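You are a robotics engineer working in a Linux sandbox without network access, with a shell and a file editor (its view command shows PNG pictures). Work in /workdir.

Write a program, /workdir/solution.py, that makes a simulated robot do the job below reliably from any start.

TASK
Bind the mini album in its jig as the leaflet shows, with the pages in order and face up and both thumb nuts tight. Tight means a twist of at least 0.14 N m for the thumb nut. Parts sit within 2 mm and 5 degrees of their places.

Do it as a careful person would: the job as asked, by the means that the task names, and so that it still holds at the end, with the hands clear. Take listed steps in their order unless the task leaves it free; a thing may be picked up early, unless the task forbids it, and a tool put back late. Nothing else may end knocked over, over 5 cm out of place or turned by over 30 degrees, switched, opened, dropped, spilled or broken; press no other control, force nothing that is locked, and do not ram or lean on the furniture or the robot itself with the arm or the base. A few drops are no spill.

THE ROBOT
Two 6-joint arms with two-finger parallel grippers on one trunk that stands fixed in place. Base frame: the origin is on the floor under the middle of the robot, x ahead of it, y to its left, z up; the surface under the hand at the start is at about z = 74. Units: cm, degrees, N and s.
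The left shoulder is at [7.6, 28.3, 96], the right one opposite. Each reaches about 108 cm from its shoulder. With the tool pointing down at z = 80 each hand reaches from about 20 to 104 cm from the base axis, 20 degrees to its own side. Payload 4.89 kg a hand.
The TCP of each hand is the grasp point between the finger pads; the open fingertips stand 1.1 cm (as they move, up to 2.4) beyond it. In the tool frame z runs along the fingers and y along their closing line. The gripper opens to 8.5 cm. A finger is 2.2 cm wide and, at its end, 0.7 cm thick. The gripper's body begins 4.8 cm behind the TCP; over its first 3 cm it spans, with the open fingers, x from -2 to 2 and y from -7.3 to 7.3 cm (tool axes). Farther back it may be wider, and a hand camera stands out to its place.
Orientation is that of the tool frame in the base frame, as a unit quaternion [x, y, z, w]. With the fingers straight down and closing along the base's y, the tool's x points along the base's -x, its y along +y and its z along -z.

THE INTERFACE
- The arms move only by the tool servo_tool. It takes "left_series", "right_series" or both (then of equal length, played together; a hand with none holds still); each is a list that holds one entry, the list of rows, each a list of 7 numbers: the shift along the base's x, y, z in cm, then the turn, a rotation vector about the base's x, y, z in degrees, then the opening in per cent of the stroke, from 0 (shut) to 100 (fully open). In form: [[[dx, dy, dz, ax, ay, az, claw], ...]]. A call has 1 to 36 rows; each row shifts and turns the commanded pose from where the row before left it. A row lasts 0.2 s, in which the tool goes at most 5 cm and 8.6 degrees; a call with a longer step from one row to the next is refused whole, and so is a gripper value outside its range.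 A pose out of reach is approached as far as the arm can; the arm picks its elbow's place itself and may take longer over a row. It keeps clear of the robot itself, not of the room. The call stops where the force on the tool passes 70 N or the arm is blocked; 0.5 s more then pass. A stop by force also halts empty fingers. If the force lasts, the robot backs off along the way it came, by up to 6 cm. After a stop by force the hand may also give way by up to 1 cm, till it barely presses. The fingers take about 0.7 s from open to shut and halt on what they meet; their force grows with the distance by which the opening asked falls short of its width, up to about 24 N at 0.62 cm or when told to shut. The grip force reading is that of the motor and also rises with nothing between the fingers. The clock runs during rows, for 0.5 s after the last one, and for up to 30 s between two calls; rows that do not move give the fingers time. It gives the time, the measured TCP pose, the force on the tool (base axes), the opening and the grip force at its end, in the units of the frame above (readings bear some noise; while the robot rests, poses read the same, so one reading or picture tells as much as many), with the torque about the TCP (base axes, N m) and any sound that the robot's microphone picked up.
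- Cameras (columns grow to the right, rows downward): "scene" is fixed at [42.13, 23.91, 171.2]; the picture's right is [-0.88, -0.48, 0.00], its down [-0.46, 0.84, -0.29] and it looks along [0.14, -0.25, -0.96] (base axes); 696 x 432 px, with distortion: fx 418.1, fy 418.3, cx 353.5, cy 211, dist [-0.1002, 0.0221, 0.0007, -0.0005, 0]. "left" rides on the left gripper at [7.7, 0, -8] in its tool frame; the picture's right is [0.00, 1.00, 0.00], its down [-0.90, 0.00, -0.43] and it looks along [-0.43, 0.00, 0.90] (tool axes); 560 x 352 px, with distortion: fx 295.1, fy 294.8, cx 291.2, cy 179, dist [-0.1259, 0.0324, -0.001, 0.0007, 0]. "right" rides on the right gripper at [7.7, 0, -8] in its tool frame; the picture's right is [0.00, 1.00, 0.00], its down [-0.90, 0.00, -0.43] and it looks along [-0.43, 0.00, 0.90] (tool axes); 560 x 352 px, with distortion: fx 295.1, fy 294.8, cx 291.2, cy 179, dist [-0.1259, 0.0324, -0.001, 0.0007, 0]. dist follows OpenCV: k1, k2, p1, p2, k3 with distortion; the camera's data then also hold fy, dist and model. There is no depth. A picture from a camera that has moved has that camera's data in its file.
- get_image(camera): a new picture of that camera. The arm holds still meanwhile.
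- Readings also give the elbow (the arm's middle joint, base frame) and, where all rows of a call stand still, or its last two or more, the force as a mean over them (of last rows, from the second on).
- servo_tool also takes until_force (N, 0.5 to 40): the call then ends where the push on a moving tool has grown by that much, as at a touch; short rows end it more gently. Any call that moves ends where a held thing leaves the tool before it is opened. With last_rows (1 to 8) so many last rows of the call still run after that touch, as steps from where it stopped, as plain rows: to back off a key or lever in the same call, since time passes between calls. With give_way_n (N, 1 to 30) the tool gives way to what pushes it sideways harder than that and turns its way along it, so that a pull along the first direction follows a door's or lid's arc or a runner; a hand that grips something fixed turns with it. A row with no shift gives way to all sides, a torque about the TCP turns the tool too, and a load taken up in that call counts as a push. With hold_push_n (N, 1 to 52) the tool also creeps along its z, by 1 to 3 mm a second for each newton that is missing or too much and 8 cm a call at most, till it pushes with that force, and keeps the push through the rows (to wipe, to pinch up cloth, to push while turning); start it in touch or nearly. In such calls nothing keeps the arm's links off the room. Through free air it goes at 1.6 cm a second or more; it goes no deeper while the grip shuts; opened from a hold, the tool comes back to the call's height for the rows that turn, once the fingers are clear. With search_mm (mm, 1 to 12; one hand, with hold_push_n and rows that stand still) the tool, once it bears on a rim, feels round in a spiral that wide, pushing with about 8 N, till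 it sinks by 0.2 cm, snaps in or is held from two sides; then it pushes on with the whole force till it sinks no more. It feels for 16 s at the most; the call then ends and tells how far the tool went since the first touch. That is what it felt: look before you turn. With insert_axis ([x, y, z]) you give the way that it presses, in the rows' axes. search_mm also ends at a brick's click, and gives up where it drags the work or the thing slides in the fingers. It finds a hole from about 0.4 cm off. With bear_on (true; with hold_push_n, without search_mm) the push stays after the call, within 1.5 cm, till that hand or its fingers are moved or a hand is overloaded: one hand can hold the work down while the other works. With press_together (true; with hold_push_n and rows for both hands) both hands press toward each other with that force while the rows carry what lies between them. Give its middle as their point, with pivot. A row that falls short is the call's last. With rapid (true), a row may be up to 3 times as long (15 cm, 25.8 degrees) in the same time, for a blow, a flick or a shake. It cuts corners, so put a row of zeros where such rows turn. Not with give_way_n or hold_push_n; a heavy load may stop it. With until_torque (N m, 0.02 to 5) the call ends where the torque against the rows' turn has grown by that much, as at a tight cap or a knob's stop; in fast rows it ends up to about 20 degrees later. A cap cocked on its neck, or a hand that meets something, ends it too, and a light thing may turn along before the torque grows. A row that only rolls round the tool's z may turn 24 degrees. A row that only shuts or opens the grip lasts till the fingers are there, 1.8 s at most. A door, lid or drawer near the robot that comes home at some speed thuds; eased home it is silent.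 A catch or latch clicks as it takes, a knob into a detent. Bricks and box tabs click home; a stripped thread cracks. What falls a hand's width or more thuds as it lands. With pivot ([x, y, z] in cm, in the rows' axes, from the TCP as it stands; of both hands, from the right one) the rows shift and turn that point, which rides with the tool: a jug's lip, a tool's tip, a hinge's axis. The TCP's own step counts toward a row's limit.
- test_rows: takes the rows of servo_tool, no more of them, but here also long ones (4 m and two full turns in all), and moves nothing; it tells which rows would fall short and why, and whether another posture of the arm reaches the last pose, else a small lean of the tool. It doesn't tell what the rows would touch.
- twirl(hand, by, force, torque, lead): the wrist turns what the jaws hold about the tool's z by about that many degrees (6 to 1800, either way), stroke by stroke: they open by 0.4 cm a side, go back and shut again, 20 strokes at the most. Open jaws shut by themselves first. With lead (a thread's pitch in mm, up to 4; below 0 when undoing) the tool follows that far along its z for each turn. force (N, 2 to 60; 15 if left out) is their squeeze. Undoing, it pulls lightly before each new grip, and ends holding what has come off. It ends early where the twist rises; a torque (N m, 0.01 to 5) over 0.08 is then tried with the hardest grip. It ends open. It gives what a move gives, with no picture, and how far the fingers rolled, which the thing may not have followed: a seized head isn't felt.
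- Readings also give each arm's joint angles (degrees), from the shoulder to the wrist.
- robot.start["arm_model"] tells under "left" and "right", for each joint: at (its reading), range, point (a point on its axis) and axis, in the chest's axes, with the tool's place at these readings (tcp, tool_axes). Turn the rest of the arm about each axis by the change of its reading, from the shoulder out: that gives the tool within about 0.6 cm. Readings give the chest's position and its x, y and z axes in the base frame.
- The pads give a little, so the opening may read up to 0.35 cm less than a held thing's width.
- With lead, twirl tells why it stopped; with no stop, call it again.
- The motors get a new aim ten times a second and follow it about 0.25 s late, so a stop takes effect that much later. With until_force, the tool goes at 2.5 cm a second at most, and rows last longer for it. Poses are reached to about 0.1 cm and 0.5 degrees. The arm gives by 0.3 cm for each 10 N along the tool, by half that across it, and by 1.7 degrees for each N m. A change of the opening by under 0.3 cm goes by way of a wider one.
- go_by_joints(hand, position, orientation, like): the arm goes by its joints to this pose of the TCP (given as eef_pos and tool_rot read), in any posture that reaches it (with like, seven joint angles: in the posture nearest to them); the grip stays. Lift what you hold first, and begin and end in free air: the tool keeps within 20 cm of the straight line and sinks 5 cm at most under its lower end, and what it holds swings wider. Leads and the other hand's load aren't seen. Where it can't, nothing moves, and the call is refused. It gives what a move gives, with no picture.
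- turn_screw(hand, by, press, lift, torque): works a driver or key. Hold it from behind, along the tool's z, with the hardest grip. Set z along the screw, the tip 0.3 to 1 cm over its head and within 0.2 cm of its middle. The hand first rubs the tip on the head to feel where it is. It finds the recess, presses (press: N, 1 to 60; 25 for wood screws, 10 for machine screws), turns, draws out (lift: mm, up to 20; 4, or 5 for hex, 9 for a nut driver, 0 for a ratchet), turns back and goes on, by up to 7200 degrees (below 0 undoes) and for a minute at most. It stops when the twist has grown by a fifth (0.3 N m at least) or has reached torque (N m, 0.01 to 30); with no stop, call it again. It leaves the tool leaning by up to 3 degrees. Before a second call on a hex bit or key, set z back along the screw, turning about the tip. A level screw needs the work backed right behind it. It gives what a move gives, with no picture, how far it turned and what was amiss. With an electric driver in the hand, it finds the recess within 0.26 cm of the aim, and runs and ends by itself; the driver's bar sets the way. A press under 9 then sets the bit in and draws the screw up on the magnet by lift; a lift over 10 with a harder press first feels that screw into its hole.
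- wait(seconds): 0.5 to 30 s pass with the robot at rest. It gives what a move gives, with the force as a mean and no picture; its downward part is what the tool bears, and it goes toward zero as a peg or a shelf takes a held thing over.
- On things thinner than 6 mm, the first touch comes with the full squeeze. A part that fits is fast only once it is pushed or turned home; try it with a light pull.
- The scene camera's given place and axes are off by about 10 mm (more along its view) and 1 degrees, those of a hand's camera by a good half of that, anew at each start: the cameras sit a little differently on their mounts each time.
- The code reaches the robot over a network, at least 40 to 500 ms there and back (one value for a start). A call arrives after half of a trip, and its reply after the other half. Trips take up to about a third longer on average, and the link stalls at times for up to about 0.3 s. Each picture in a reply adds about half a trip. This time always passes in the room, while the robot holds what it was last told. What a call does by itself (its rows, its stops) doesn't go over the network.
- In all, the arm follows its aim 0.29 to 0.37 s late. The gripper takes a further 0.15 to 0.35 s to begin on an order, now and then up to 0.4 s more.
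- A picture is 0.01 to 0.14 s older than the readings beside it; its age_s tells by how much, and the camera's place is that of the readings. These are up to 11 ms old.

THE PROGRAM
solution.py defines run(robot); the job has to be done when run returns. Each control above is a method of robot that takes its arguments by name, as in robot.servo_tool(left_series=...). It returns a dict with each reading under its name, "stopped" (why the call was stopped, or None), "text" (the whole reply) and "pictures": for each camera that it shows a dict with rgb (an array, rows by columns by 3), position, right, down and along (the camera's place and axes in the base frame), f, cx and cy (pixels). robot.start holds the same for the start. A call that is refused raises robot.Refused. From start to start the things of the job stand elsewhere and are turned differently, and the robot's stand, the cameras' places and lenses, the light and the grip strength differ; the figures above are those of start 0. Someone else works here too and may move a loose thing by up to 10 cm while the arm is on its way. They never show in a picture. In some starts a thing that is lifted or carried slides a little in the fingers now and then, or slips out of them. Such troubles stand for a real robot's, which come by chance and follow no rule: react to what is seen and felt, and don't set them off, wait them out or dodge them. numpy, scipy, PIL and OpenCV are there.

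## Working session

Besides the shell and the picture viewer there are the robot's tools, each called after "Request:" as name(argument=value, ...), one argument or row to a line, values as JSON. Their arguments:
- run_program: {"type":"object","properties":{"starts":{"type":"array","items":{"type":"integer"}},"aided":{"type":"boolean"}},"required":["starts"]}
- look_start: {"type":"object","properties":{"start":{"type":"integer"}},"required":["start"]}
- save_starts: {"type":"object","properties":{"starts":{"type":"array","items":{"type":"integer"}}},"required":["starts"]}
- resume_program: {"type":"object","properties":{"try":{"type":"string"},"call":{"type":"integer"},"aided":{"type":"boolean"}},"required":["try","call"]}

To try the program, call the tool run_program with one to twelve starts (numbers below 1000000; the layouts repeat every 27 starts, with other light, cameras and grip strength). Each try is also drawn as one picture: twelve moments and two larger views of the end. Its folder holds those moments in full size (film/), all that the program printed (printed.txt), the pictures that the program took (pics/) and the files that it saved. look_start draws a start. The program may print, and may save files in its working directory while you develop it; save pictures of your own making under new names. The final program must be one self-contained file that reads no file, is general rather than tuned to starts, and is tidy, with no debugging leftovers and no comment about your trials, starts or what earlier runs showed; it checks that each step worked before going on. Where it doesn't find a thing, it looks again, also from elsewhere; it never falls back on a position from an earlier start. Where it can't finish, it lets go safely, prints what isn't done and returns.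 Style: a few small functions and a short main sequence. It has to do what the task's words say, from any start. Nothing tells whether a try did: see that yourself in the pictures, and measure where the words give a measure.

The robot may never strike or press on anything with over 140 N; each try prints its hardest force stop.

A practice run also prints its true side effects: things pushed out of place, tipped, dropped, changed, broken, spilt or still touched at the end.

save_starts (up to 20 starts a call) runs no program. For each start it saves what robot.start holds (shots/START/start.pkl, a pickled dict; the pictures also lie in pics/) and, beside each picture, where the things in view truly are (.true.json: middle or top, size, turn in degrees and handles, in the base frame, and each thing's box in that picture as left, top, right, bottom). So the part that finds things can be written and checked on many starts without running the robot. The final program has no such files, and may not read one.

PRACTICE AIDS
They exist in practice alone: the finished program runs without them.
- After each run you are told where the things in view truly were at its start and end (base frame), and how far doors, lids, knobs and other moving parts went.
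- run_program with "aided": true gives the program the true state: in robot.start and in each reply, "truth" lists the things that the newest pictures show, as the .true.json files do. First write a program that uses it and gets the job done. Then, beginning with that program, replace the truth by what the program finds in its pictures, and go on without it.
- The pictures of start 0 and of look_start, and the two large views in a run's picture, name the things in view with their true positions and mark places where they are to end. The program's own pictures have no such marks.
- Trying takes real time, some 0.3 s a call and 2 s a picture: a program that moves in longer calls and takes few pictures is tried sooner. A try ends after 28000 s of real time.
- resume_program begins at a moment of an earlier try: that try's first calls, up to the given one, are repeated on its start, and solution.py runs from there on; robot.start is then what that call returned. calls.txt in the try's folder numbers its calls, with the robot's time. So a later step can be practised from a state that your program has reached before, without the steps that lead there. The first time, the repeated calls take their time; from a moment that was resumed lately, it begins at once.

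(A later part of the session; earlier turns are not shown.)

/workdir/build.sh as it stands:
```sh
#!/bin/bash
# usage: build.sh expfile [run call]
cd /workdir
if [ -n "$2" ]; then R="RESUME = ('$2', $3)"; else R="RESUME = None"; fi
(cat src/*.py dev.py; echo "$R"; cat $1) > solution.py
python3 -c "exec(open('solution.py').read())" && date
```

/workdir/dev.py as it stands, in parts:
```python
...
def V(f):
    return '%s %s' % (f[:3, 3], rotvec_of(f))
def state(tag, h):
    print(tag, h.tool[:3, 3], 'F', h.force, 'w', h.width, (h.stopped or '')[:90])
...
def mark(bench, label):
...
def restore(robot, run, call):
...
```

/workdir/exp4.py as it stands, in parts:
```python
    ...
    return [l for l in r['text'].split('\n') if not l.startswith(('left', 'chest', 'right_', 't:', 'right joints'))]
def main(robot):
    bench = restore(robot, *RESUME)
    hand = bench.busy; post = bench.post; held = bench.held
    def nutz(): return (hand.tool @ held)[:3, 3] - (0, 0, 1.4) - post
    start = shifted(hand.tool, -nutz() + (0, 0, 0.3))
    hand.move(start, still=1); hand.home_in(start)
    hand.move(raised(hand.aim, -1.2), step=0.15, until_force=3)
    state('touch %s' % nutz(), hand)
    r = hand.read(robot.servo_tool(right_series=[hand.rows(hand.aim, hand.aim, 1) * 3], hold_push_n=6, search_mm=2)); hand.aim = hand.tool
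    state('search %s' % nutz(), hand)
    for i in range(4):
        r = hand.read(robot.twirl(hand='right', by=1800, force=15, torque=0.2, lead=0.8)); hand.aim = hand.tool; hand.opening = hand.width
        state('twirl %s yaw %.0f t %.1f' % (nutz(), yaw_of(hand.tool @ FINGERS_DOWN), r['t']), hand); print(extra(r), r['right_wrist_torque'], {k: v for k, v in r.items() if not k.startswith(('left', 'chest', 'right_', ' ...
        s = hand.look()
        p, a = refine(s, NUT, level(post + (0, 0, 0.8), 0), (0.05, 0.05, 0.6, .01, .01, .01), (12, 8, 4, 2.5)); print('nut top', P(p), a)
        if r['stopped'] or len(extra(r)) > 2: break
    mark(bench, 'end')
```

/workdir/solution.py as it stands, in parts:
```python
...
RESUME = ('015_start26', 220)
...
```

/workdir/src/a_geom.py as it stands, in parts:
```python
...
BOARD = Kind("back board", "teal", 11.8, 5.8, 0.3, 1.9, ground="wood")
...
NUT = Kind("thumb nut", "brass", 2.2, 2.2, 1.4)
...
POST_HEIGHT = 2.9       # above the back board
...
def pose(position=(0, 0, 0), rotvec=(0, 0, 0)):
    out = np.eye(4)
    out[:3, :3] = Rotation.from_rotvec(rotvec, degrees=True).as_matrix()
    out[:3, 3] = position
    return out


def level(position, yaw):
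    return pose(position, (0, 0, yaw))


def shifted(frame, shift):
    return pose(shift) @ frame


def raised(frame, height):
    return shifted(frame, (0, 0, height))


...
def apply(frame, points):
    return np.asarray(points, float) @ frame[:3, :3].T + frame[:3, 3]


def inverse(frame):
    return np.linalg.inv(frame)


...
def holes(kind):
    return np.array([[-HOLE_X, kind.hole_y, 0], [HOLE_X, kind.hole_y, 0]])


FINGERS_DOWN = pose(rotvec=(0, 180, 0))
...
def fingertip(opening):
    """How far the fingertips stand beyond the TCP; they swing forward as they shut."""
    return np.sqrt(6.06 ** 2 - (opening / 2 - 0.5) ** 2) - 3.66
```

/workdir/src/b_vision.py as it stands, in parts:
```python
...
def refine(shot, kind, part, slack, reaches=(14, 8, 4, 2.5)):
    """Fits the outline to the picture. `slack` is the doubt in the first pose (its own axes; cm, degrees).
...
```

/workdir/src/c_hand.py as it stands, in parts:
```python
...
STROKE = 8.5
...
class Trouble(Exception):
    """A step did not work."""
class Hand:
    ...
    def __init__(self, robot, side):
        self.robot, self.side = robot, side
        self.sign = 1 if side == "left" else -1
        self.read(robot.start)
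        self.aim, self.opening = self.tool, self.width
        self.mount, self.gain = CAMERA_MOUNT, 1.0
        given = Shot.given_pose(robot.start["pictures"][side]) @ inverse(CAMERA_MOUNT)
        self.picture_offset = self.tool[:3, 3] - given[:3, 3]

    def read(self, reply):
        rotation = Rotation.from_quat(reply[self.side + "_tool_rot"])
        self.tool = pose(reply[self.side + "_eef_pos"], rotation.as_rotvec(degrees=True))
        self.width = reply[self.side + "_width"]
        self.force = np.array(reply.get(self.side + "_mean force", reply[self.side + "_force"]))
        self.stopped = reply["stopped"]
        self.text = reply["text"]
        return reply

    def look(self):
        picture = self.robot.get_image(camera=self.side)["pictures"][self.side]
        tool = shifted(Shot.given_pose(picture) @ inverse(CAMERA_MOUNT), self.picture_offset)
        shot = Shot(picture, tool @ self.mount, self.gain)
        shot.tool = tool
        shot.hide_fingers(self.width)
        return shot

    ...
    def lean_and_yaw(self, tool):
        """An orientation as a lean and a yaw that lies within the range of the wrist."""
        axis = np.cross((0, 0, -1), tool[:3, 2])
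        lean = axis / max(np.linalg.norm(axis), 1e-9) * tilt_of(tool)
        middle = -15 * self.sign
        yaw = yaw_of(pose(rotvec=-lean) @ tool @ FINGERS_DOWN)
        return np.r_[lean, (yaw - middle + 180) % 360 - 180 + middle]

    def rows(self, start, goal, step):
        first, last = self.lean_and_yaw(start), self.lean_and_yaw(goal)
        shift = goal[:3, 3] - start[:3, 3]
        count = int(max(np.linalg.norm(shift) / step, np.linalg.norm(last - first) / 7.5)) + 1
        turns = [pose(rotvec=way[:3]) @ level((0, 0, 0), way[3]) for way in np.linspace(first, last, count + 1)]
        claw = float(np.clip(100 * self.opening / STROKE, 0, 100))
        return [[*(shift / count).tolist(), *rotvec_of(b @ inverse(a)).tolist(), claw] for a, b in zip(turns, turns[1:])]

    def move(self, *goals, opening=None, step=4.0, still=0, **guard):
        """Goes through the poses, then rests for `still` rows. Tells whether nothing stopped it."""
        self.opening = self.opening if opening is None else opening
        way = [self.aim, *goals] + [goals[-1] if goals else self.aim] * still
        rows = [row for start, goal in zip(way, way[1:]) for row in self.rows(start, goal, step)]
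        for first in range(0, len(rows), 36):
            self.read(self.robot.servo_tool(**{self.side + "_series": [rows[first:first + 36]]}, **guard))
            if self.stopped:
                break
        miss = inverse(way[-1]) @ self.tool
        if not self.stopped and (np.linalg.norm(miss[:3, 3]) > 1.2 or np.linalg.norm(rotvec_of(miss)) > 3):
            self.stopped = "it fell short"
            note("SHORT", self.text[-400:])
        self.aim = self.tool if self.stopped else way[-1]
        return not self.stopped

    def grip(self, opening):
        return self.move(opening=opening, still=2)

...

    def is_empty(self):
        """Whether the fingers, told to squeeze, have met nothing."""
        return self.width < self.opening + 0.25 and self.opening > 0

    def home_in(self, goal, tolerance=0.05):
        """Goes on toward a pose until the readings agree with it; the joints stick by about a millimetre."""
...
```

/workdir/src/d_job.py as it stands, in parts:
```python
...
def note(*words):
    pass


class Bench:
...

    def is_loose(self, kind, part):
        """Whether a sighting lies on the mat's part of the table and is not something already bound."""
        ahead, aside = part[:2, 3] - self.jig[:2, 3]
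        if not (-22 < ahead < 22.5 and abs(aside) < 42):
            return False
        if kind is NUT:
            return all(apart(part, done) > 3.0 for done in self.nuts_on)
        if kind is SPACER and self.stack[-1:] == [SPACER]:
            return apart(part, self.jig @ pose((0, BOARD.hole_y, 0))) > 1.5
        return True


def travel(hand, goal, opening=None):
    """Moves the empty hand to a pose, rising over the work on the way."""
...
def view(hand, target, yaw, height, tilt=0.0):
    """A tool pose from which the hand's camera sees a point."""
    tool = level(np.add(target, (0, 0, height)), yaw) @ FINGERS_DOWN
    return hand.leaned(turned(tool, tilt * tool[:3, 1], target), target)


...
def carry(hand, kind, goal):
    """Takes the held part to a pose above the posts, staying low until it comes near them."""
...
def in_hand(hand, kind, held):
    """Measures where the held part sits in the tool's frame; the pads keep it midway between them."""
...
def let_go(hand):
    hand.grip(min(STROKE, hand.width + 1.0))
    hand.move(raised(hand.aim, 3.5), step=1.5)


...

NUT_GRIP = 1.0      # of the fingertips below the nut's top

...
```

```bash
cd /workdir
python3 - <<'E'
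p='src/c_hand.py'; s=open(p).read()
s=s.replace('''    def is_empty(self):''','''    def feel_for_post(self):
        """Feels round in a small spiral under a light push until what the hand holds sinks."""
        self.send(self.rows(self.aim, self.aim, 1.0) * 3, hold_push_n=6, search_mm=3)
        self.aim = self.tool

    def roll(self, yaw, opening, **guard):
        """Sets the grip, then turns the tool about its own axis to a yaw. Tells whether nothing stopped it."""
        self.opening = opening
        angle = self.lean_and_yaw(self.aim)[3] - yaw
        count = int(abs(angle) / 23.9) + 1
        claw = 100 * opening / STROKE
        self.send([[0, 0, 0, 0, 0, 0, claw]] + [[0, 0, 0, *(self.aim[:3, 2] * angle / count).tolist(), claw]] * count, **guard)
        self.aim = self.tool if self.stopped else self.aim @ pose(rotvec=(0, 0, angle))
        return not self.stopped

    def twirl(self, angle, torque, pitch):
        """Turns a nut stroke by stroke and ends open. Tells whether the twist rose to the torque."""
        self.read(self.robot.twirl(hand=self.side, by=angle, force=15, torque=torque, lead=pitch))
        self.aim, self.opening = self.tool, self.width
        return "rose to the torque" in (self.stopped or "")

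    def is_empty(self):''')
s=s.replace('''            self.read(self.robot.servo_tool(**{self.side + "_series": [rows[first:first + 36]]}, **guard))
''','''            self.send(rows[first:first + 36], **guard)
''')
s=s.replace('''    def move(self, *goals''','''    def send(self, rows, **guard):
        self.read(self.robot.servo_tool(**{self.side + "_series": [rows]}, **guard))

    def move(self, *goals''')
s=s.replace('''        middle = -15 * self.sign
''','').replace("(yaw - middle + 180) % 360 - 180 + middle","(yaw - self.middle_yaw + 180) % 360 - 180 + self.middle_yaw")
s=s.replace('''        self.read(robot.start)
''','''        self.read(robot.start)
''').replace('''    def read(self, reply):''','''    @property
    def middle_yaw(self):
        return -15 * self.sign

    def read(self, reply):''')
s=s.replace('''        self.text = reply["text"]
        return reply
''','''        self.text = reply["text"]
        self.reply = {k: v for k, v in reply.items() if k != "pictures"}
''')
open(p,'w').write(s)

p='src/d_job.py'; s=open(p).read()
a=s.index('NUT_GRIP = ')
s=s[:a]+'''NUT_GRIP = 1.0      # depth of the fingertips below the nut's top
NUT_PITCH = 1.0     # mm
NUT_TORQUE = 0.2    # N m
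NUT_OPEN, NUT_LIGHT = NUT.width + 0.9, NUT.width - 0.35


def nut_tool(nut, yaw=0.0):
    return level(nut[:3, 3] + (0, 0, fingertip(NUT.width) - NUT_GRIP), yaw) @ FINGERS_DOWN


def set_on_post(bench, hand, post, held):
    """Carries the held nut over a post and lowers it until the post's tip is in its hole."""
    on_tip = bench.on_tip(hand, post)
    carry(hand, NUT, raised(nut_tool(on_tip), 0.8))
    for _ in range(3):
        held = in_hand(hand, NUT, held)
        start = shifted(nut_tool(on_tip), on_tip[:3, 3] + (0, 0, 0.3) - apply(nut_tool(on_tip), held[:3, 3]))
        hand.move(start, step=1.0, still=1)
        hand.home_in(start)
        hand.move(raised(start, -1.2), step=0.2, until_force=3)
        state("touch %.2f" % (hand.tool[2, 3] - start[2, 3] + 0.3), hand)
        if hand.tool[2, 3] > start[2, 3] - 0.6 and not hand.is_empty():
            hand.feel_for_post()
        sunk = start[2, 3] - 0.3 - hand.tool[2, 3]
        state("sunk %.2f" % sunk, hand)
        if 0.22 < sunk < 0.75 and not hand.is_empty():
            return
        hand.move(raised(start, 0.6), still=1)
    raise Trouble("the thumb nut does not go onto its post")


def run_down(bench, hand, post):
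    """Spins the nut down its thread in long strokes with a light grip, until it begins to bear."""
    first, last = hand.middle_yaw + 143, hand.middle_yaw - 143
    hand.move(shifted(hand.aim, (*(bench.on_tip(hand, post) - hand.aim)[:2, 3], 0)))
    for stroke in range(10):
        free = hand.roll(last, NUT_LIGHT, until_torque=0.08)
        state("stroke %d yaw %.0f T %s t %.0f" % (stroke, hand.lean_and_yaw(hand.tool)[3], hand.reply[hand.side + "_wrist_torque"], hand.reply["t"]), hand)
        if not free:
            return
        hand.roll(first, NUT_OPEN)
        if stroke == 0:
            tool = nut_tool(bench.on_cover(hand, post), first)
            hand.move(tool, step=0.5, still=1)
            hand.home_in(tool, 0.08)


def tighten(hand):
    for _ in range(4):
        done = hand.twirl(900, NUT_TORQUE, NUT_PITCH)
        state("twirl %s t %.0f" % (hand.reply["fingers rolled"], hand.reply["t"]), hand)
        if done:
            return True
    return False


def nut_gap(bench, hand, post):
    """How far the nut on a post stands above the cover, or None if no nut is seen there."""
    seat = bench.on_cover(hand, post)
    hand.move(raised(hand.aim, 2.5), opening=NUT.width + 3, step=1.5)
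    travel(hand, view(hand, seat[:3, 3], 0, 4))
    nut, agree = refine(hand.look(), NUT, seat, (0.05, 0.05, 0.6, 0.01, 0.01, 0.01))
    note("nut", V(inverse(seat) @ nut), round(agree, 2))
    return nut[2, 3] - seat[2, 3] if agree > 0.45 else None
'''
s=s.replace('''    def is_loose(''','''    def on_tip(self, hand, post):
        """The pose of a nut that just touches the tip of a post (0 or 1)."""
        return self.board[hand] @ pose(holes(BOARD)[post] + (0, 0, POST_HEIGHT + NUT.thickness))

    def on_cover(self, hand, post):
        return raised(self.on_tip(hand, post), sum(part.thickness for part in self.stack) - POST_HEIGHT)

    def is_loose(''')
open(p,'w').write(s)
open('exp4.py','w').write('''
def main(robot):
    bench = restore(robot, *RESUME)
    hand = bench.busy
    set_on_post(bench, hand, 1, bench.held)
    run_down(bench, hand, 1)
    print(tighten(hand), nut_gap(bench, hand, 1))
    bench.nuts_on.append(bench.on_cover(hand, 1))
    mark(bench, 'one')
    # breakaway test
    tool = nut_tool(bench.on_cover(hand, 1), 0)
    travel(hand, tool, NUT_OPEN); hand.home_in(tool); hand.grip(0)
    for k in range(7):
        hand.move(hand.aim @ pose(rotvec=(0, 0, 1.0)), still=1)
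        print('test', round(hand.lean_and_yaw(hand.tool)[3], 2), hand.reply['right_wrist_torque'], hand.width, [l for l in hand.text.split('\\n') if 'sound' in l])
        if abs(hand.reply['right_wrist_torque'][2]) > 0.17: break
    let_go(hand)
''')
E
./build.sh exp4.py 015_start26 220
```

```text
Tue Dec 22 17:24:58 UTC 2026
```

Request:
resume_program(
  try="015_start26",
  call=220,
)

```text
start 26: the program ran to its end; ended at 446 s after 39 calls; force stops 0; side effects: none; picture: runs/019_start26/film.png
truly, at the start (base frame, cm): album page middle [80.1, -22.9, 75.4], turned -91.0 degrees; spacer strip middle [97.7, 24.9, 75.3], turned -101.0 degrees; album page middle [90.5, 26.3, 75.4], turned -101.0 degrees; spacer strip middle [97.6, -23.1, 75.3], turned -91.0 degrees; album page middle [74.0, 29.4, 75.4], turned -101.0 degrees; spacer strip middle [102.9, -23.2, 75.3], turned -91.0 degrees; album page middle [82.3, 27.8, 75.3], turned -101.0 degrees; album cover middle [89.1, -23.0, 75.3], turned -91.0 degrees; thumb nut middle [76.3, -5.3, 74.7], turned -129.0 degrees; thumb nut middle [71.2, -0.6, 74.7], turned -32.0 degrees; ribbed rest middle [85.1, 27.3, 74.6], turned -101.0 degrees; album back board middle [86.1, 3.0, 76.8], turned -90.0 degrees
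truly, at the end (base frame, cm): album page middle [86.2, 3.0, 75.7], turned -91.0 degrees; album cover middle [86.2, 3.0, 77.4], turned -90.0 degrees; thumb nut middle [88.0, -0.9, 78.2], turned -154.0 degrees; thumb nut middle [71.2, -0.6, 74.7], turned -32.0 degrees; album back board middle [86.1, 3.0, 76.8], turned -90.0 degrees; ribbed rest middle [91.1, -23.1, 74.6], turned -91.0 degrees; ribbed rest middle [85.1, 27.3, 74.6], turned -101.0 degrees; leaflet middle [120.9, -2.8, 87.1], turned -93.0 degrees
carried [87.9  -0.74 81.96] F [-0.4 -0.2 -0.3] w 2.15 
held [ 0.03 -0.01 -0.03] [ 0.  0. -0.] 0.93 [-0.01 -0.01  1.41] 2.15
touch -0.44 [87.92 -0.82 80.72] F [ 0.4 -1.2  0.2] w 2.15 stopped in row 7 (right hand): the force on the tool changed by as much as was asked; the 
sunk 0.44 [87.92 -0.82 80.72] F [ 0.4 -1.2  0.2] w 2.15 stopped in row 7 (right hand): the force on the tool changed by as much as was asked; the 
stroke 0 yaw -128 T [0.0, 0.03, 0.0] t 360 [88.03 -0.81 80.68] F [-1.3 -0.5  0. ] w 2.15 
stroke 1 yaw -128 T [0.01, -0.03, 0.01] t 368 [88.09 -0.84 80.14] F [0.4 0.5 0.4] w 2.17 
stroke 2 yaw -128 T [0.0, -0.04, -0.01] t 376 [88.07 -0.83 80.14] F [0.8 0.4 0. ] w 2.17 
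stroke 3 yaw -128 T [-0.03, -0.02, -0.03] t 383 [88.04 -0.83 80.13] F [0.  0.6 1. ] w 2.18 
stroke 4 yaw -128 T [0.01, -0.03, -0.01] t 391 [88.07 -0.81 80.18] F [ 0.4  0.5 -0.2] w 2.19 
stroke 5 yaw -128 T [0.0, -0.01, 0.05] t 398 [88.09 -0.81 80.08] F [-0.9  0.2  0. ] w 2.16 
stroke 6 yaw -128 T [-0.03, 0.03, 0.02] t 406 [88.07 -0.81 80.11] F [-0.9 -0.9 -0.3] w 2.16 
stroke 7 yaw -128 T [0.02, 0.0, 0.07] t 413 [88.07 -0.81 80.19] F [ 0.2  1.1 -0.6] w 2.15 
stroke 8 yaw 115 T [0.01, 0.02, -0.11] t 419 [88.06 -0.77 80.14] F [-1.1 -0.2 -0.1] w 2.11 stopped in row 4 (right hand): the torque grew by the amount asked; the commanded pose is 
twirl 8.0 t 432 [88.05 -0.79 80.15] F [-0.25 -0.07 -0.02] w 3.25 the twist at the wrist rose to the torque asked for
nut [-0.01 -0.02 -0.07] [ 0. -0.  0.] 0.92
True -0.0671777893747958
MARK 252 one
test -0.69 [-0.09, 0.02, 0.13] 2.18 []
test -1.49 [-0.03, 0.05, 0.18] 2.18 []
```

```bash
cd /workdir && cat build.sh && wc -l src/*.py && cat src/a_geom.py src/b_vision.py
```

```text
#!/bin/bash
# usage: build.sh expfile [run call]
cd /workdir
if [ -n "$2" ]; then R="RESUME = ('$2', $3)"; else R="RESUME = None"; fi
(cat src/*.py dev.py; echo "$R"; cat $1) > solution.py
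python3 -c "exec(open('solution.py').read())" && date
  107 src/a_geom.py
  306 src/b_vision.py
  150 src/c_hand.py
  487 src/d_job.py
 1050 total
"""Binds the mini album: threads pages, spacers and cover on the posts, then tightens both thumb nuts.

Poses are 4x4 matrices in the base frame (cm). A flat part has its origin in the middle of its top
face, x along its length, y toward its holes and z up. A nut has its origin in the middle of its top.
"""
from dataclasses import dataclass

import cv2
import numpy as np
from scipy.ndimage import gaussian_filter1d, map_coordinates
from scipy.optimize import least_squares
from scipy.spatial.transform import Rotation


@dataclass(frozen=True)
class Kind:
    """The shape and look of a part; `picture` is a patch of other colour (half length, from y, to y)."""
    name: str
    colour: str
    length: float
    width: float
    thickness: float
    hole_y: float = 0.0
    picture: tuple = ()
    picture_height: float = 0.0
    ground: str = ""


PHOTO = (4.3, -2.15, 0.6)
BOARD = Kind("back board", "teal", 11.8, 5.8, 0.3, 1.9, ground="wood")
RED = Kind("red page", "red", 11.2, 5.2, 0.2, 1.85, PHOTO, 0.25)
YELLOW = Kind("yellow page", "yellow", 11.2, 5.2, 0.2, 1.85, PHOTO, 0.25)
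BLUE = Kind("blue page", "blue", 11.2, 5.2, 0.2, 1.85, PHOTO, 0.25)
PINK = Kind("pink page", "pink", 11.2, 5.2, 0.2, 1.85)
COVER = Kind("cover", "teal", 11.8, 5.8, 0.3, 1.9, (2.5, -2.0, 0.0))
SPACER = Kind("spacer strip", "dark", 11.2, 1.5, 0.3)
NUT = Kind("thumb nut", "brass", 2.2, 2.2, 1.4)
LEAFLET_ORDER = (RED, SPACER, YELLOW, SPACER, BLUE, SPACER, PINK, COVER)

HOLE_X, HOLE_RADIUS = 3.8, 0.3
POST_HEIGHT = 2.9       # above the back board
TABLE_Z = 74.0
REST_HEIGHT = 1.2       # of the ribs and of the jig's plate, above the table


# ---------------------------------------------------------------- geometry

def pose(position=(0, 0, 0), rotvec=(0, 0, 0)):
    out = np.eye(4)
    out[:3, :3] = Rotation.from_rotvec(rotvec, degrees=True).as_matrix()
    out[:3, 3] = position
    return out


def level(position, yaw):
    return pose(position, (0, 0, yaw))


def shifted(frame, shift):
    return pose(shift) @ frame


def raised(frame, height):
    return shifted(frame, (0, 0, height))


def turned(frame, rotvec, point):
    """The frame turned about a point; the rotation vector is in base axes."""
    return pose(point) @ pose(rotvec=rotvec) @ pose(-np.asarray(point)) @ frame


def apply(frame, points):
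    return np.asarray(points, float) @ frame[:3, :3].T + frame[:3, 3]


def inverse(frame):
    return np.linalg.inv(frame)


def rotvec_of(frame):
    return Rotation.from_matrix(frame[:3, :3]).as_rotvec(degrees=True)


def yaw_of(frame):
    return np.degrees(np.arctan2(frame[1, 0], frame[0, 0]))


def tilt_of(frame):
    return np.degrees(np.arccos(min(1.0, abs(frame[2, 2]))))


def apart(a, b):
    """The level distance between two poses."""
    return np.linalg.norm(a[:2, 3] - b[:2, 3])


def holes(kind):
    return np.array([[-HOLE_X, kind.hole_y, 0], [HOLE_X, kind.hole_y, 0]])


FINGERS_DOWN = pose(rotvec=(0, 180, 0))
CAMERA_MOUNT = pose((7.7, 0, -8), (0, -25.5, 0)) @ pose(rotvec=(0, 0, 90))


def fingertip(opening):
    """How far the fingertips stand beyond the TCP; they swing forward as they shut."""
    return np.sqrt(6.06 ** 2 - (opening / 2 - 0.5) ** 2) - 3.66


# ---------------------------------------------------------------- pictures

COLOURS = {  # hue from, hue to, least and most saturation
    "red": (350, 374, 0.45, 1.0), "pink": (320, 362, 0.13, 0.43), "yellow": (41, 62, 0.52, 1.0),
    "blue": (210, 240, 0.42, 1.0), "teal": (155, 198, 0.33, 1.0), "wood": (10, 44, 0.17, 0.7),
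    "brass": (37, 64, 0.47, 1.0)}
MAT_COLOUR = np.array([0.9, 1.0, 1.1])


class Shot:
    """A picture with its camera's pose, white balance and the region that the fingers hide."""

    def __init__(self, picture, camera=None, gain=1.0):
        self.picture = picture
        self.camera = self.given_pose(picture) if camera is None else camera
        self.size = np.array(picture["rgb"].shape[1::-1])
        self.hidden = np.zeros(picture["rgb"].shape[:2], np.uint8)
        self.tool = None
        self.balance(gain)

    @staticmethod
    def given_pose(picture):
        axes = np.array([picture["right"], picture["down"], picture["along"]], float).T
        return pose(picture["position"], Rotation.from_matrix(axes).as_rotvec(degrees=True))

    def balance(self, gain):
        self.gain = gain
        self.rgb = (self.picture["rgb"] * gain).astype(np.float32)
        self.hsv = cv2.cvtColor(cv2.GaussianBlur(self.rgb, (0, 0), 0.7), cv2.COLOR_RGB2HSV)
        self.masks = {}

    def balance_on_mat(self, centre, reach):
        """Takes the bluer half of the greyish pixels round a place on the table to be the mat."""
        pixels, seen = self.plan(level((*centre[:2], TABLE_Z), 0), reach, 0.5, self.picture["rgb"])
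        pixels = pixels[seen].astype(float)
        pixels = pixels[(pixels.min(1) > 0.55 * pixels.max(1)) & (pixels.min(1) > 45) & (pixels.max(1) < 235)]
        if len(pixels) > 200:
            ratios = pixels / pixels[:, 1:2]
            blueness = ratios[:, 2] / ratios[:, 0]
            self.balance(MAT_COLOUR / np.median(ratios[blueness >= np.median(blueness)], 0))

    def hide_fingers(self, opening):
        tip, inner = fingertip(opening), opening / 2
        for side in (-1, 1):
            for half, near, far, top, bottom in ((1.2, inner - 0.03, inner + 0.9, tip - 4.2, tip + 0.05),
                                                 (1.4, inner + 0.4, inner + 2.0, tip - 5.0, tip - 2.5),
                                                 (1.9, inner + 0.7, inner + 3.0, tip - 6.0, tip - 4.6)):
                box = [(x, side * y, z) for x in (-half, half) for y in (near, far) for z in (top, bottom)]
                corners = np.clip(self.project(apply(self.tool, box)), -2000, 2000).astype(np.int32)
                cv2.fillConvexPoly(self.hidden, cv2.convexHull(corners), 1)

    def project(self, points, camera=None):
        local = apply(inverse(self.camera if camera is None else camera), points)
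        x, y = np.moveaxis(local[..., :2] / np.maximum(local[..., 2:], 1e-3), -1, 0)
        k1, k2, p1, p2, k3 = self.picture["dist"]
        r2 = np.minimum(x * x + y * y, 4.0)
        radial = 1 + r2 * (k1 + r2 * (k2 + r2 * k3))
        u = x * radial + 2 * p1 * x * y + p2 * (r2 + 2 * x * x)
        v = y * radial + p1 * (r2 + 2 * y * y) + 2 * p2 * x * y
        return np.stack([self.picture["f"] * u + self.picture["cx"], self.picture["fy"] * v + self.picture["cy"]], -1)

    def sample(self, image, pixels):
        return map_coordinates(image, [pixels[..., 1], pixels[..., 0]], order=1, mode="nearest")

    def colours(self, pixels):
        return np.stack([self.sample(self.rgb[..., channel], pixels) for channel in range(3)], -1)

    def sees(self, pixels):
        return np.all((pixels > 1) & (pixels < self.size - 2), -1) & (self.sample(self.hidden, pixels) == 0)

    def plan(self, frame, reach, cell, image):
        """The image laid on the xy plane of a frame (rows along y), and where the picture shows that plane."""
        steps = np.arange(-round(reach / cell), round(reach / cell) + 1) * cell
        x, y = np.meshgrid(steps, steps)
        pixels = self.project(apply(frame, np.stack([x, y, 0 * x], -1))).astype(np.float32)
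        return cv2.remap(image, pixels[..., 0], pixels[..., 1], cv2.INTER_LINEAR), self.sees(pixels)

    def mask(self, colour):
        if colour not in self.masks:
            hue, saturation, value = np.moveaxis(self.hsv, -1, 0)
            if colour == "dark":
                mat = (abs(hue - 210) < 40) & (abs(saturation - 0.2) < 0.12) & (value > 50) & (self.hidden == 0)
                usual = np.median(value[mat]) if mat.sum() > 500 else 0.8 * np.median(value)
                shaded_mat = (abs(hue - 220) < 50) & (saturation > 0.11)
                found = (value < 0.72 * usual) & (saturation < 0.33) & ~shaded_mat
            else:
                first, last, least, most = COLOURS[colour]
                found = ((hue - first) % 360 < last - first) & (saturation > least) & (saturation <= most)
                found &= value > 25
            self.masks[colour] = found.astype(np.float32)
        return self.masks[colour]


def pattern(kind, x, y):
    """The regions that make up a part's look, as (colour, +1 if it is there or -1 if not, region)."""
    if kind is NUT:
        radius = np.hypot(x, y)
        ring = (radius > 1.4) & (radius < 2.3)
        sectors = [("brass", -1, ring & (along > radius / 2)) for along in (x, -x, y, -y)]
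        return [("brass", 1, radius < 0.95)] + sectors
    outside = np.maximum(abs(x) - kind.length / 2, abs(y) - kind.width / 2)
    body, ring = outside < -0.1, (outside > 0.1) & (outside < 0.9)
    regions = [(kind.colour, -1, ring & side) for side in
               (abs(x) > kind.length / 2, y > kind.width / 2, y < -kind.width / 2)]
    if kind.picture:
        half, low, high = kind.picture
        patch = np.maximum(abs(x) - half, abs(y - (low + high) / 2) - (high - low) / 2)
        regions.append((kind.colour, -1, patch < -0.2))
        body &= patch > 0.15
    else:
        regions.append((kind.colour, 1, body & (abs(x) < 2.2) & (abs(y) < 1.8)))
    if kind.ground:
        regions.append((kind.ground, 1, (outside > 0.4) & (outside < 1.4)))
    return regions + [(kind.colour, 1, body & (x < 0)), (kind.colour, 1, body & (x >= 0))]


def match(shot, kind, frame, reach, turns=None, least=0.25):
    """Where the part's look fits on the xy plane of a frame, as (score, pose), the best first."""
    cell = 0.25 if reach > 15 else 0.15
    half = int((kind.length / 2 + 2.2) / cell)
    if turns is None:
        turns = [0] if kind is NUT else np.arange(0, 360 if kind.picture else 180, 5)
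    x, y = np.meshgrid(*[np.arange(-half, half + 1) * cell] * 2)
    plans, best, best_turn = {}, -1.0, 0.0
    for turn in turns:
        cos, sin = np.cos(np.radians(turn)), np.sin(np.radians(turn))
        scores = []
        for colour, sign, region in pattern(kind, cos * x + sin * y, cos * y - sin * x):
            if colour not in plans:
                mask, seen = shot.plan(frame, reach + half * cell, cell, shot.mask(colour))
                plans[colour] = (2 * mask - 1) * seen
            kernel = (sign * region / region.sum()).astype(np.float32)
            scores.append(cv2.matchTemplate(plans[colour], kernel, cv2.TM_CCORR))
        score = 0.6 * np.min(scores, 0) + 0.4 * np.mean(scores, 0)
        best_turn = np.where(score > best, turn, best_turn)
        best = np.maximum(best, score)
    found = []
    while best.max() > least and len(found) < 8:
        row, column = np.unravel_index(best.argmax(), best.shape)
        place = (np.array([column, row]) - len(best) // 2) * cell
        found.append((best[row, column], frame @ level((*place, 0), best_turn[row, column])))
        rows, columns = np.ogrid[:len(best), :len(best)]
        local = apply(level((0, 0, 0), -best_turn[row, column]),
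                      np.stack(np.broadcast_arrays(columns - column, rows - row, 0), -1) * cell)
        best[(abs(local[..., 0]) < 0.9 * kind.length) & (abs(local[..., 1]) < 0.9 * kind.width)] = -1
    return found


def fitness(shot, kind, parts):
    """How well the picture's colours fit the part at each of these poses, from -1 to 1."""
    x, y = np.meshgrid(np.arange(-7, 7, 0.11), np.arange(-4, 4, 0.11))
    parts, scores = np.array(parts), []
    for colour, sign, region in pattern(kind, x, y):
        points = np.random.default_rng(0).choice(np.stack([x, y, 0 * x], -1)[region], 60)
        pixels = shot.project(points @ parts[:, :3, :3].transpose(0, 2, 1) + parts[:, None, :3, 3])
        scores.append(np.mean(sign * (2 * shot.sample(shot.mask(colour), pixels) - 1) * shot.sees(pixels), 1))
    return 0.3 * np.min(scores, 0) + 0.7 * np.mean(scores, 0)


def search(shot, kind, part, slack, seed):
    """Finds a pose that may be far from the first one, by drawing poses ever closer round those that fit best."""
    random = np.random.default_rng(seed)
    mean, spread = np.zeros(6), np.diag(np.square(slack))
    for _ in range(16):
        trials = random.multivariate_normal(mean, spread, 250)
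        changes = np.tile(np.eye(4), (len(trials), 1, 1))
        changes[:, :3, :3], changes[:, :3, 3] = Rotation.from_rotvec(trials[:, 3:], True).as_matrix(), trials[:, :3]
        best = trials[np.argsort(fitness(shot, kind, part @ changes))[-25:]]
        mean, spread = best.mean(0), 0.4 * spread + 0.6 * np.cov(best.T)
    return part @ pose(mean[:3], mean[3:])


def holes_first(shot, kind, part):
    """Of the two ways round that a plain rectangle can lie, the one with dark spots where the holes are."""
    def brightness(frame):
        spots = holes(kind)[:, None] + 0.4 * np.array([(x, y, 0) for x in np.linspace(-1, 1, 7) for y in np.linspace(-1, 1, 7)])
        values = shot.sample(shot.hsv[..., 2], shot.project(apply(frame, spots)))
        return np.mean(np.percentile(values, 8, axis=1) / np.percentile(values, 75, axis=1))
    return min((part, part @ level((0, 0, 0), 180)), key=brightness)


def outline(kind):
    """Points on the edges of a part's top face, with their normals that point out of the material."""
    angles = np.arange(24) * np.pi / 12
    circle = np.stack([np.cos(angles), np.sin(angles), 0 * angles], 1)
    if kind is NUT:
        return circle * kind.width / 2, circle
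    a, b = kind.length / 2, kind.width / 2
    points, normals = [], []
    for side in (-1, 1):
        points += [(u, side * b, 0) for u in np.linspace(0.5 - a, a - 0.5, 20)]
        points += [(side * a, u, 0) for u in np.linspace(0.35 - b, b - 0.35, 10)]
        normals += [(0, side, 0)] * 20 + [(side, 0, 0)] * 10
    points, normals = np.array(points, float), np.array(normals, float)
    if kind is BOARD:
        free = np.where(normals[:, 0] == 0, abs(points[:, 0]) < 4.1, abs(points[:, 1]) < 1.5)
        return points[free], normals[free]
    rims = [centre + HOLE_RADIUS * circle[::2] for centre in holes(kind)]
    return np.vstack([points, *rims]), np.vstack([normals, -circle[::2], -circle[::2]])


def likeness(shot, kind, part, colours):
    """How much colours resemble the part as this picture shows it, from 0 to 1."""
    points, normals = outline(kind)
    pixels = shot.project(apply(part, points - 0.3 * normals))
    pixels = pixels[shot.sees(pixels) & (shot.sample(shot.mask(kind.colour), pixels) > 0.9)]
    if len(pixels) < 5:
        return np.zeros(colours.shape[:-1])
    own = np.median(shot.colours(pixels), 0)
    scale = np.maximum(colours @ own / (own @ own), 1e-3)
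    tint = np.linalg.norm(colours - scale[..., None] * own, axis=-1) / (0.1 * scale * np.linalg.norm(own) + 6)
    return np.exp(-tint ** 2 - (np.log(scale) / 0.55) ** 2)


def visible_outline(shot, kind, part, widest_wall):
    """The outline's points that show as a clean edge, with their pixels and their normals in the picture."""
    points, normals = outline(kind)
    pixels = shot.project(apply(part, points))
    tangent = shot.project(apply(part, points + 0.01 * np.cross((0, 0, 1), normals))) - pixels
    outward = tangent[:, ::-1] * (1, -1) / np.linalg.norm(tangent, axis=1, keepdims=True)
    outward *= np.sign(np.sum(outward * (shot.project(apply(part, points + 0.01 * normals)) - pixels), 1))[:, None]
    lower = points - (0, 0, kind.thickness)
    lower_pixels = shot.project(apply(part, lower))
    wall = np.sum(outward * (lower_pixels - pixels), 1)
    usable = (wall < widest_wall) | (kind is NUT)
    if kind is SPACER:  # its walls are as dark as its top, so their lower edge is what shows
        on_rim = (abs(points[:, 0]) < kind.length / 2) & (abs(points[:, 1]) < kind.width / 2)
        usable |= ~on_rim | (wall > 0.8 * wall[on_rim].max())
        points, pixels = np.where(wall[:, None] > 0, lower, points), np.where(wall[:, None] > 0, lower_pixels, pixels)
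    usable &= shot.sees(pixels)
    return points[usable], pixels[usable], outward[usable]


def find_edges(shot, kind, part, reach):
    """Looks `reach` pixels to both sides of the outline.

    Gives the model's points, the pixels found for them, their normals and how many were looked for."""
    points, pixels, outward = visible_outline(shot, kind, part, 0.35 if reach < 6 else 5.0)
    steps = np.arange(-reach - 3, reach + 3.01, 0.25)
    lines = pixels[:, None] + steps[None, :, None] * outward[:, None]
    colours = shot.colours(lines)
    slope = 4 * np.linalg.norm(gaussian_filter1d(colours, 3, axis=1, order=1), axis=2)
    own, seen = likeness(shot, kind, part, colours), shot.sees(lines)
    middle, before, after = slope[:, 12:-12], slope[:, 11:-13], slope[:, 13:-11]
    merit = np.sqrt(middle) * own[:, :-24] * (1 - 0.9 * own[:, 24:])
    merit *= (middle >= before) & (middle > after) & (middle > 2.5) & seen[:, :-24] & seen[:, 24:]
    at = np.arange(len(points)), merit.argmax(1)
    bend = np.minimum(before[at] - 2 * middle[at] + after[at], -1e-6)
    offset = steps[12:-12][at[1]] + 0.125 * (before[at] - after[at]) / bend
    good = merit[at] > 0.35
    return points[good], (pixels + offset[:, None] * outward)[good], outward[good], len(points)


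def edge_errors(shot, part, edges, camera=None):
    points, pixels, outward, _ = edges
    return np.sum((shot.project(apply(part, points), camera) - pixels) * outward, 1)


def refine(shot, kind, part, slack, reaches=(14, 8, 4, 2.5)):
    """Fits the outline to the picture. `slack` is the doubt in the first pose (its own axes; cm, degrees).

    Gives the pose and the share of the outline that agrees with it."""
    change = np.zeros(6)
    for reach in reaches:
        edges = find_edges(shot, kind, part @ pose(change[:3], change[3:]), reach)

        def errors(trial):
            return edge_errors(shot, part @ pose(trial[:3], trial[3:]), edges)

        for _ in range(3):
            weight = 1 / np.sqrt(1 + (errors(change) / (reach / 5)) ** 2) / (reach / 3)
            change = least_squares(lambda trial: np.r_[errors(trial) * weight, trial / slack], change, max_nfev=4).x
    agree = np.sum(abs(errors(change)) < 1.0) / max(edges[3], 12 if kind is NUT else 25)
    return part @ pose(change[:3], change[3:]), agree


def measure(shot, kind, part, slack):
    """Like refine, but searches more widely where the outline does not fit at once."""
    near = np.minimum(slack, (1, 1, 1, 6, 6, 6))
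    fits = [refine(shot, kind, part, near)]
    while max(agree for _, agree in fits) < 0.7 and len(fits) < 7:
        fits.append(refine(shot, kind, search(shot, kind, part, slack, len(fits)), near, (8, 4, 2.5)))
    return max(fits, key=lambda fit: fit[1] + fitness(shot, kind, fit[:1])[0])


def calibrate(shots, board):
    """Finds the camera's true place on its hand together with the board's pose, from several views of the board."""
    views = [refine(shot, BOARD, guess, (2, 2, 1, 2, 2, 5))[0] for shot, guess in zip(shots, board)]
    edges = [find_edges(shot, BOARD, view, 2.5) for shot, view in zip(shots, views)]
    start = level((*views[0][:2, 3], TABLE_Z + REST_HEIGHT + BOARD.thickness), yaw_of(views[0]))
    slack = np.array([1, 1, 1, 2, 2, 2, 5, 5, 0.1, 10])

    def unpack(x):
        return CAMERA_MOUNT @ pose(x[:3], x[3:6]), start @ level(x[6:9], x[9])

    def errors(x):
        mount, frame = unpack(x)
        return np.concatenate([edge_errors(shot, frame, found, shot.tool @ mount) for shot, found in zip(shots, edges)])

    x = np.zeros(10)
    for scale in (100, 2, 0.7, 0.4, 0.4):
        weight = 1 / np.sqrt(1 + (errors(x) / scale) ** 2)
        x = least_squares(lambda trial: np.r_[errors(trial) * weight, trial / slack], x).x
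    return *unpack(x), np.median(abs(errors(x)))
```

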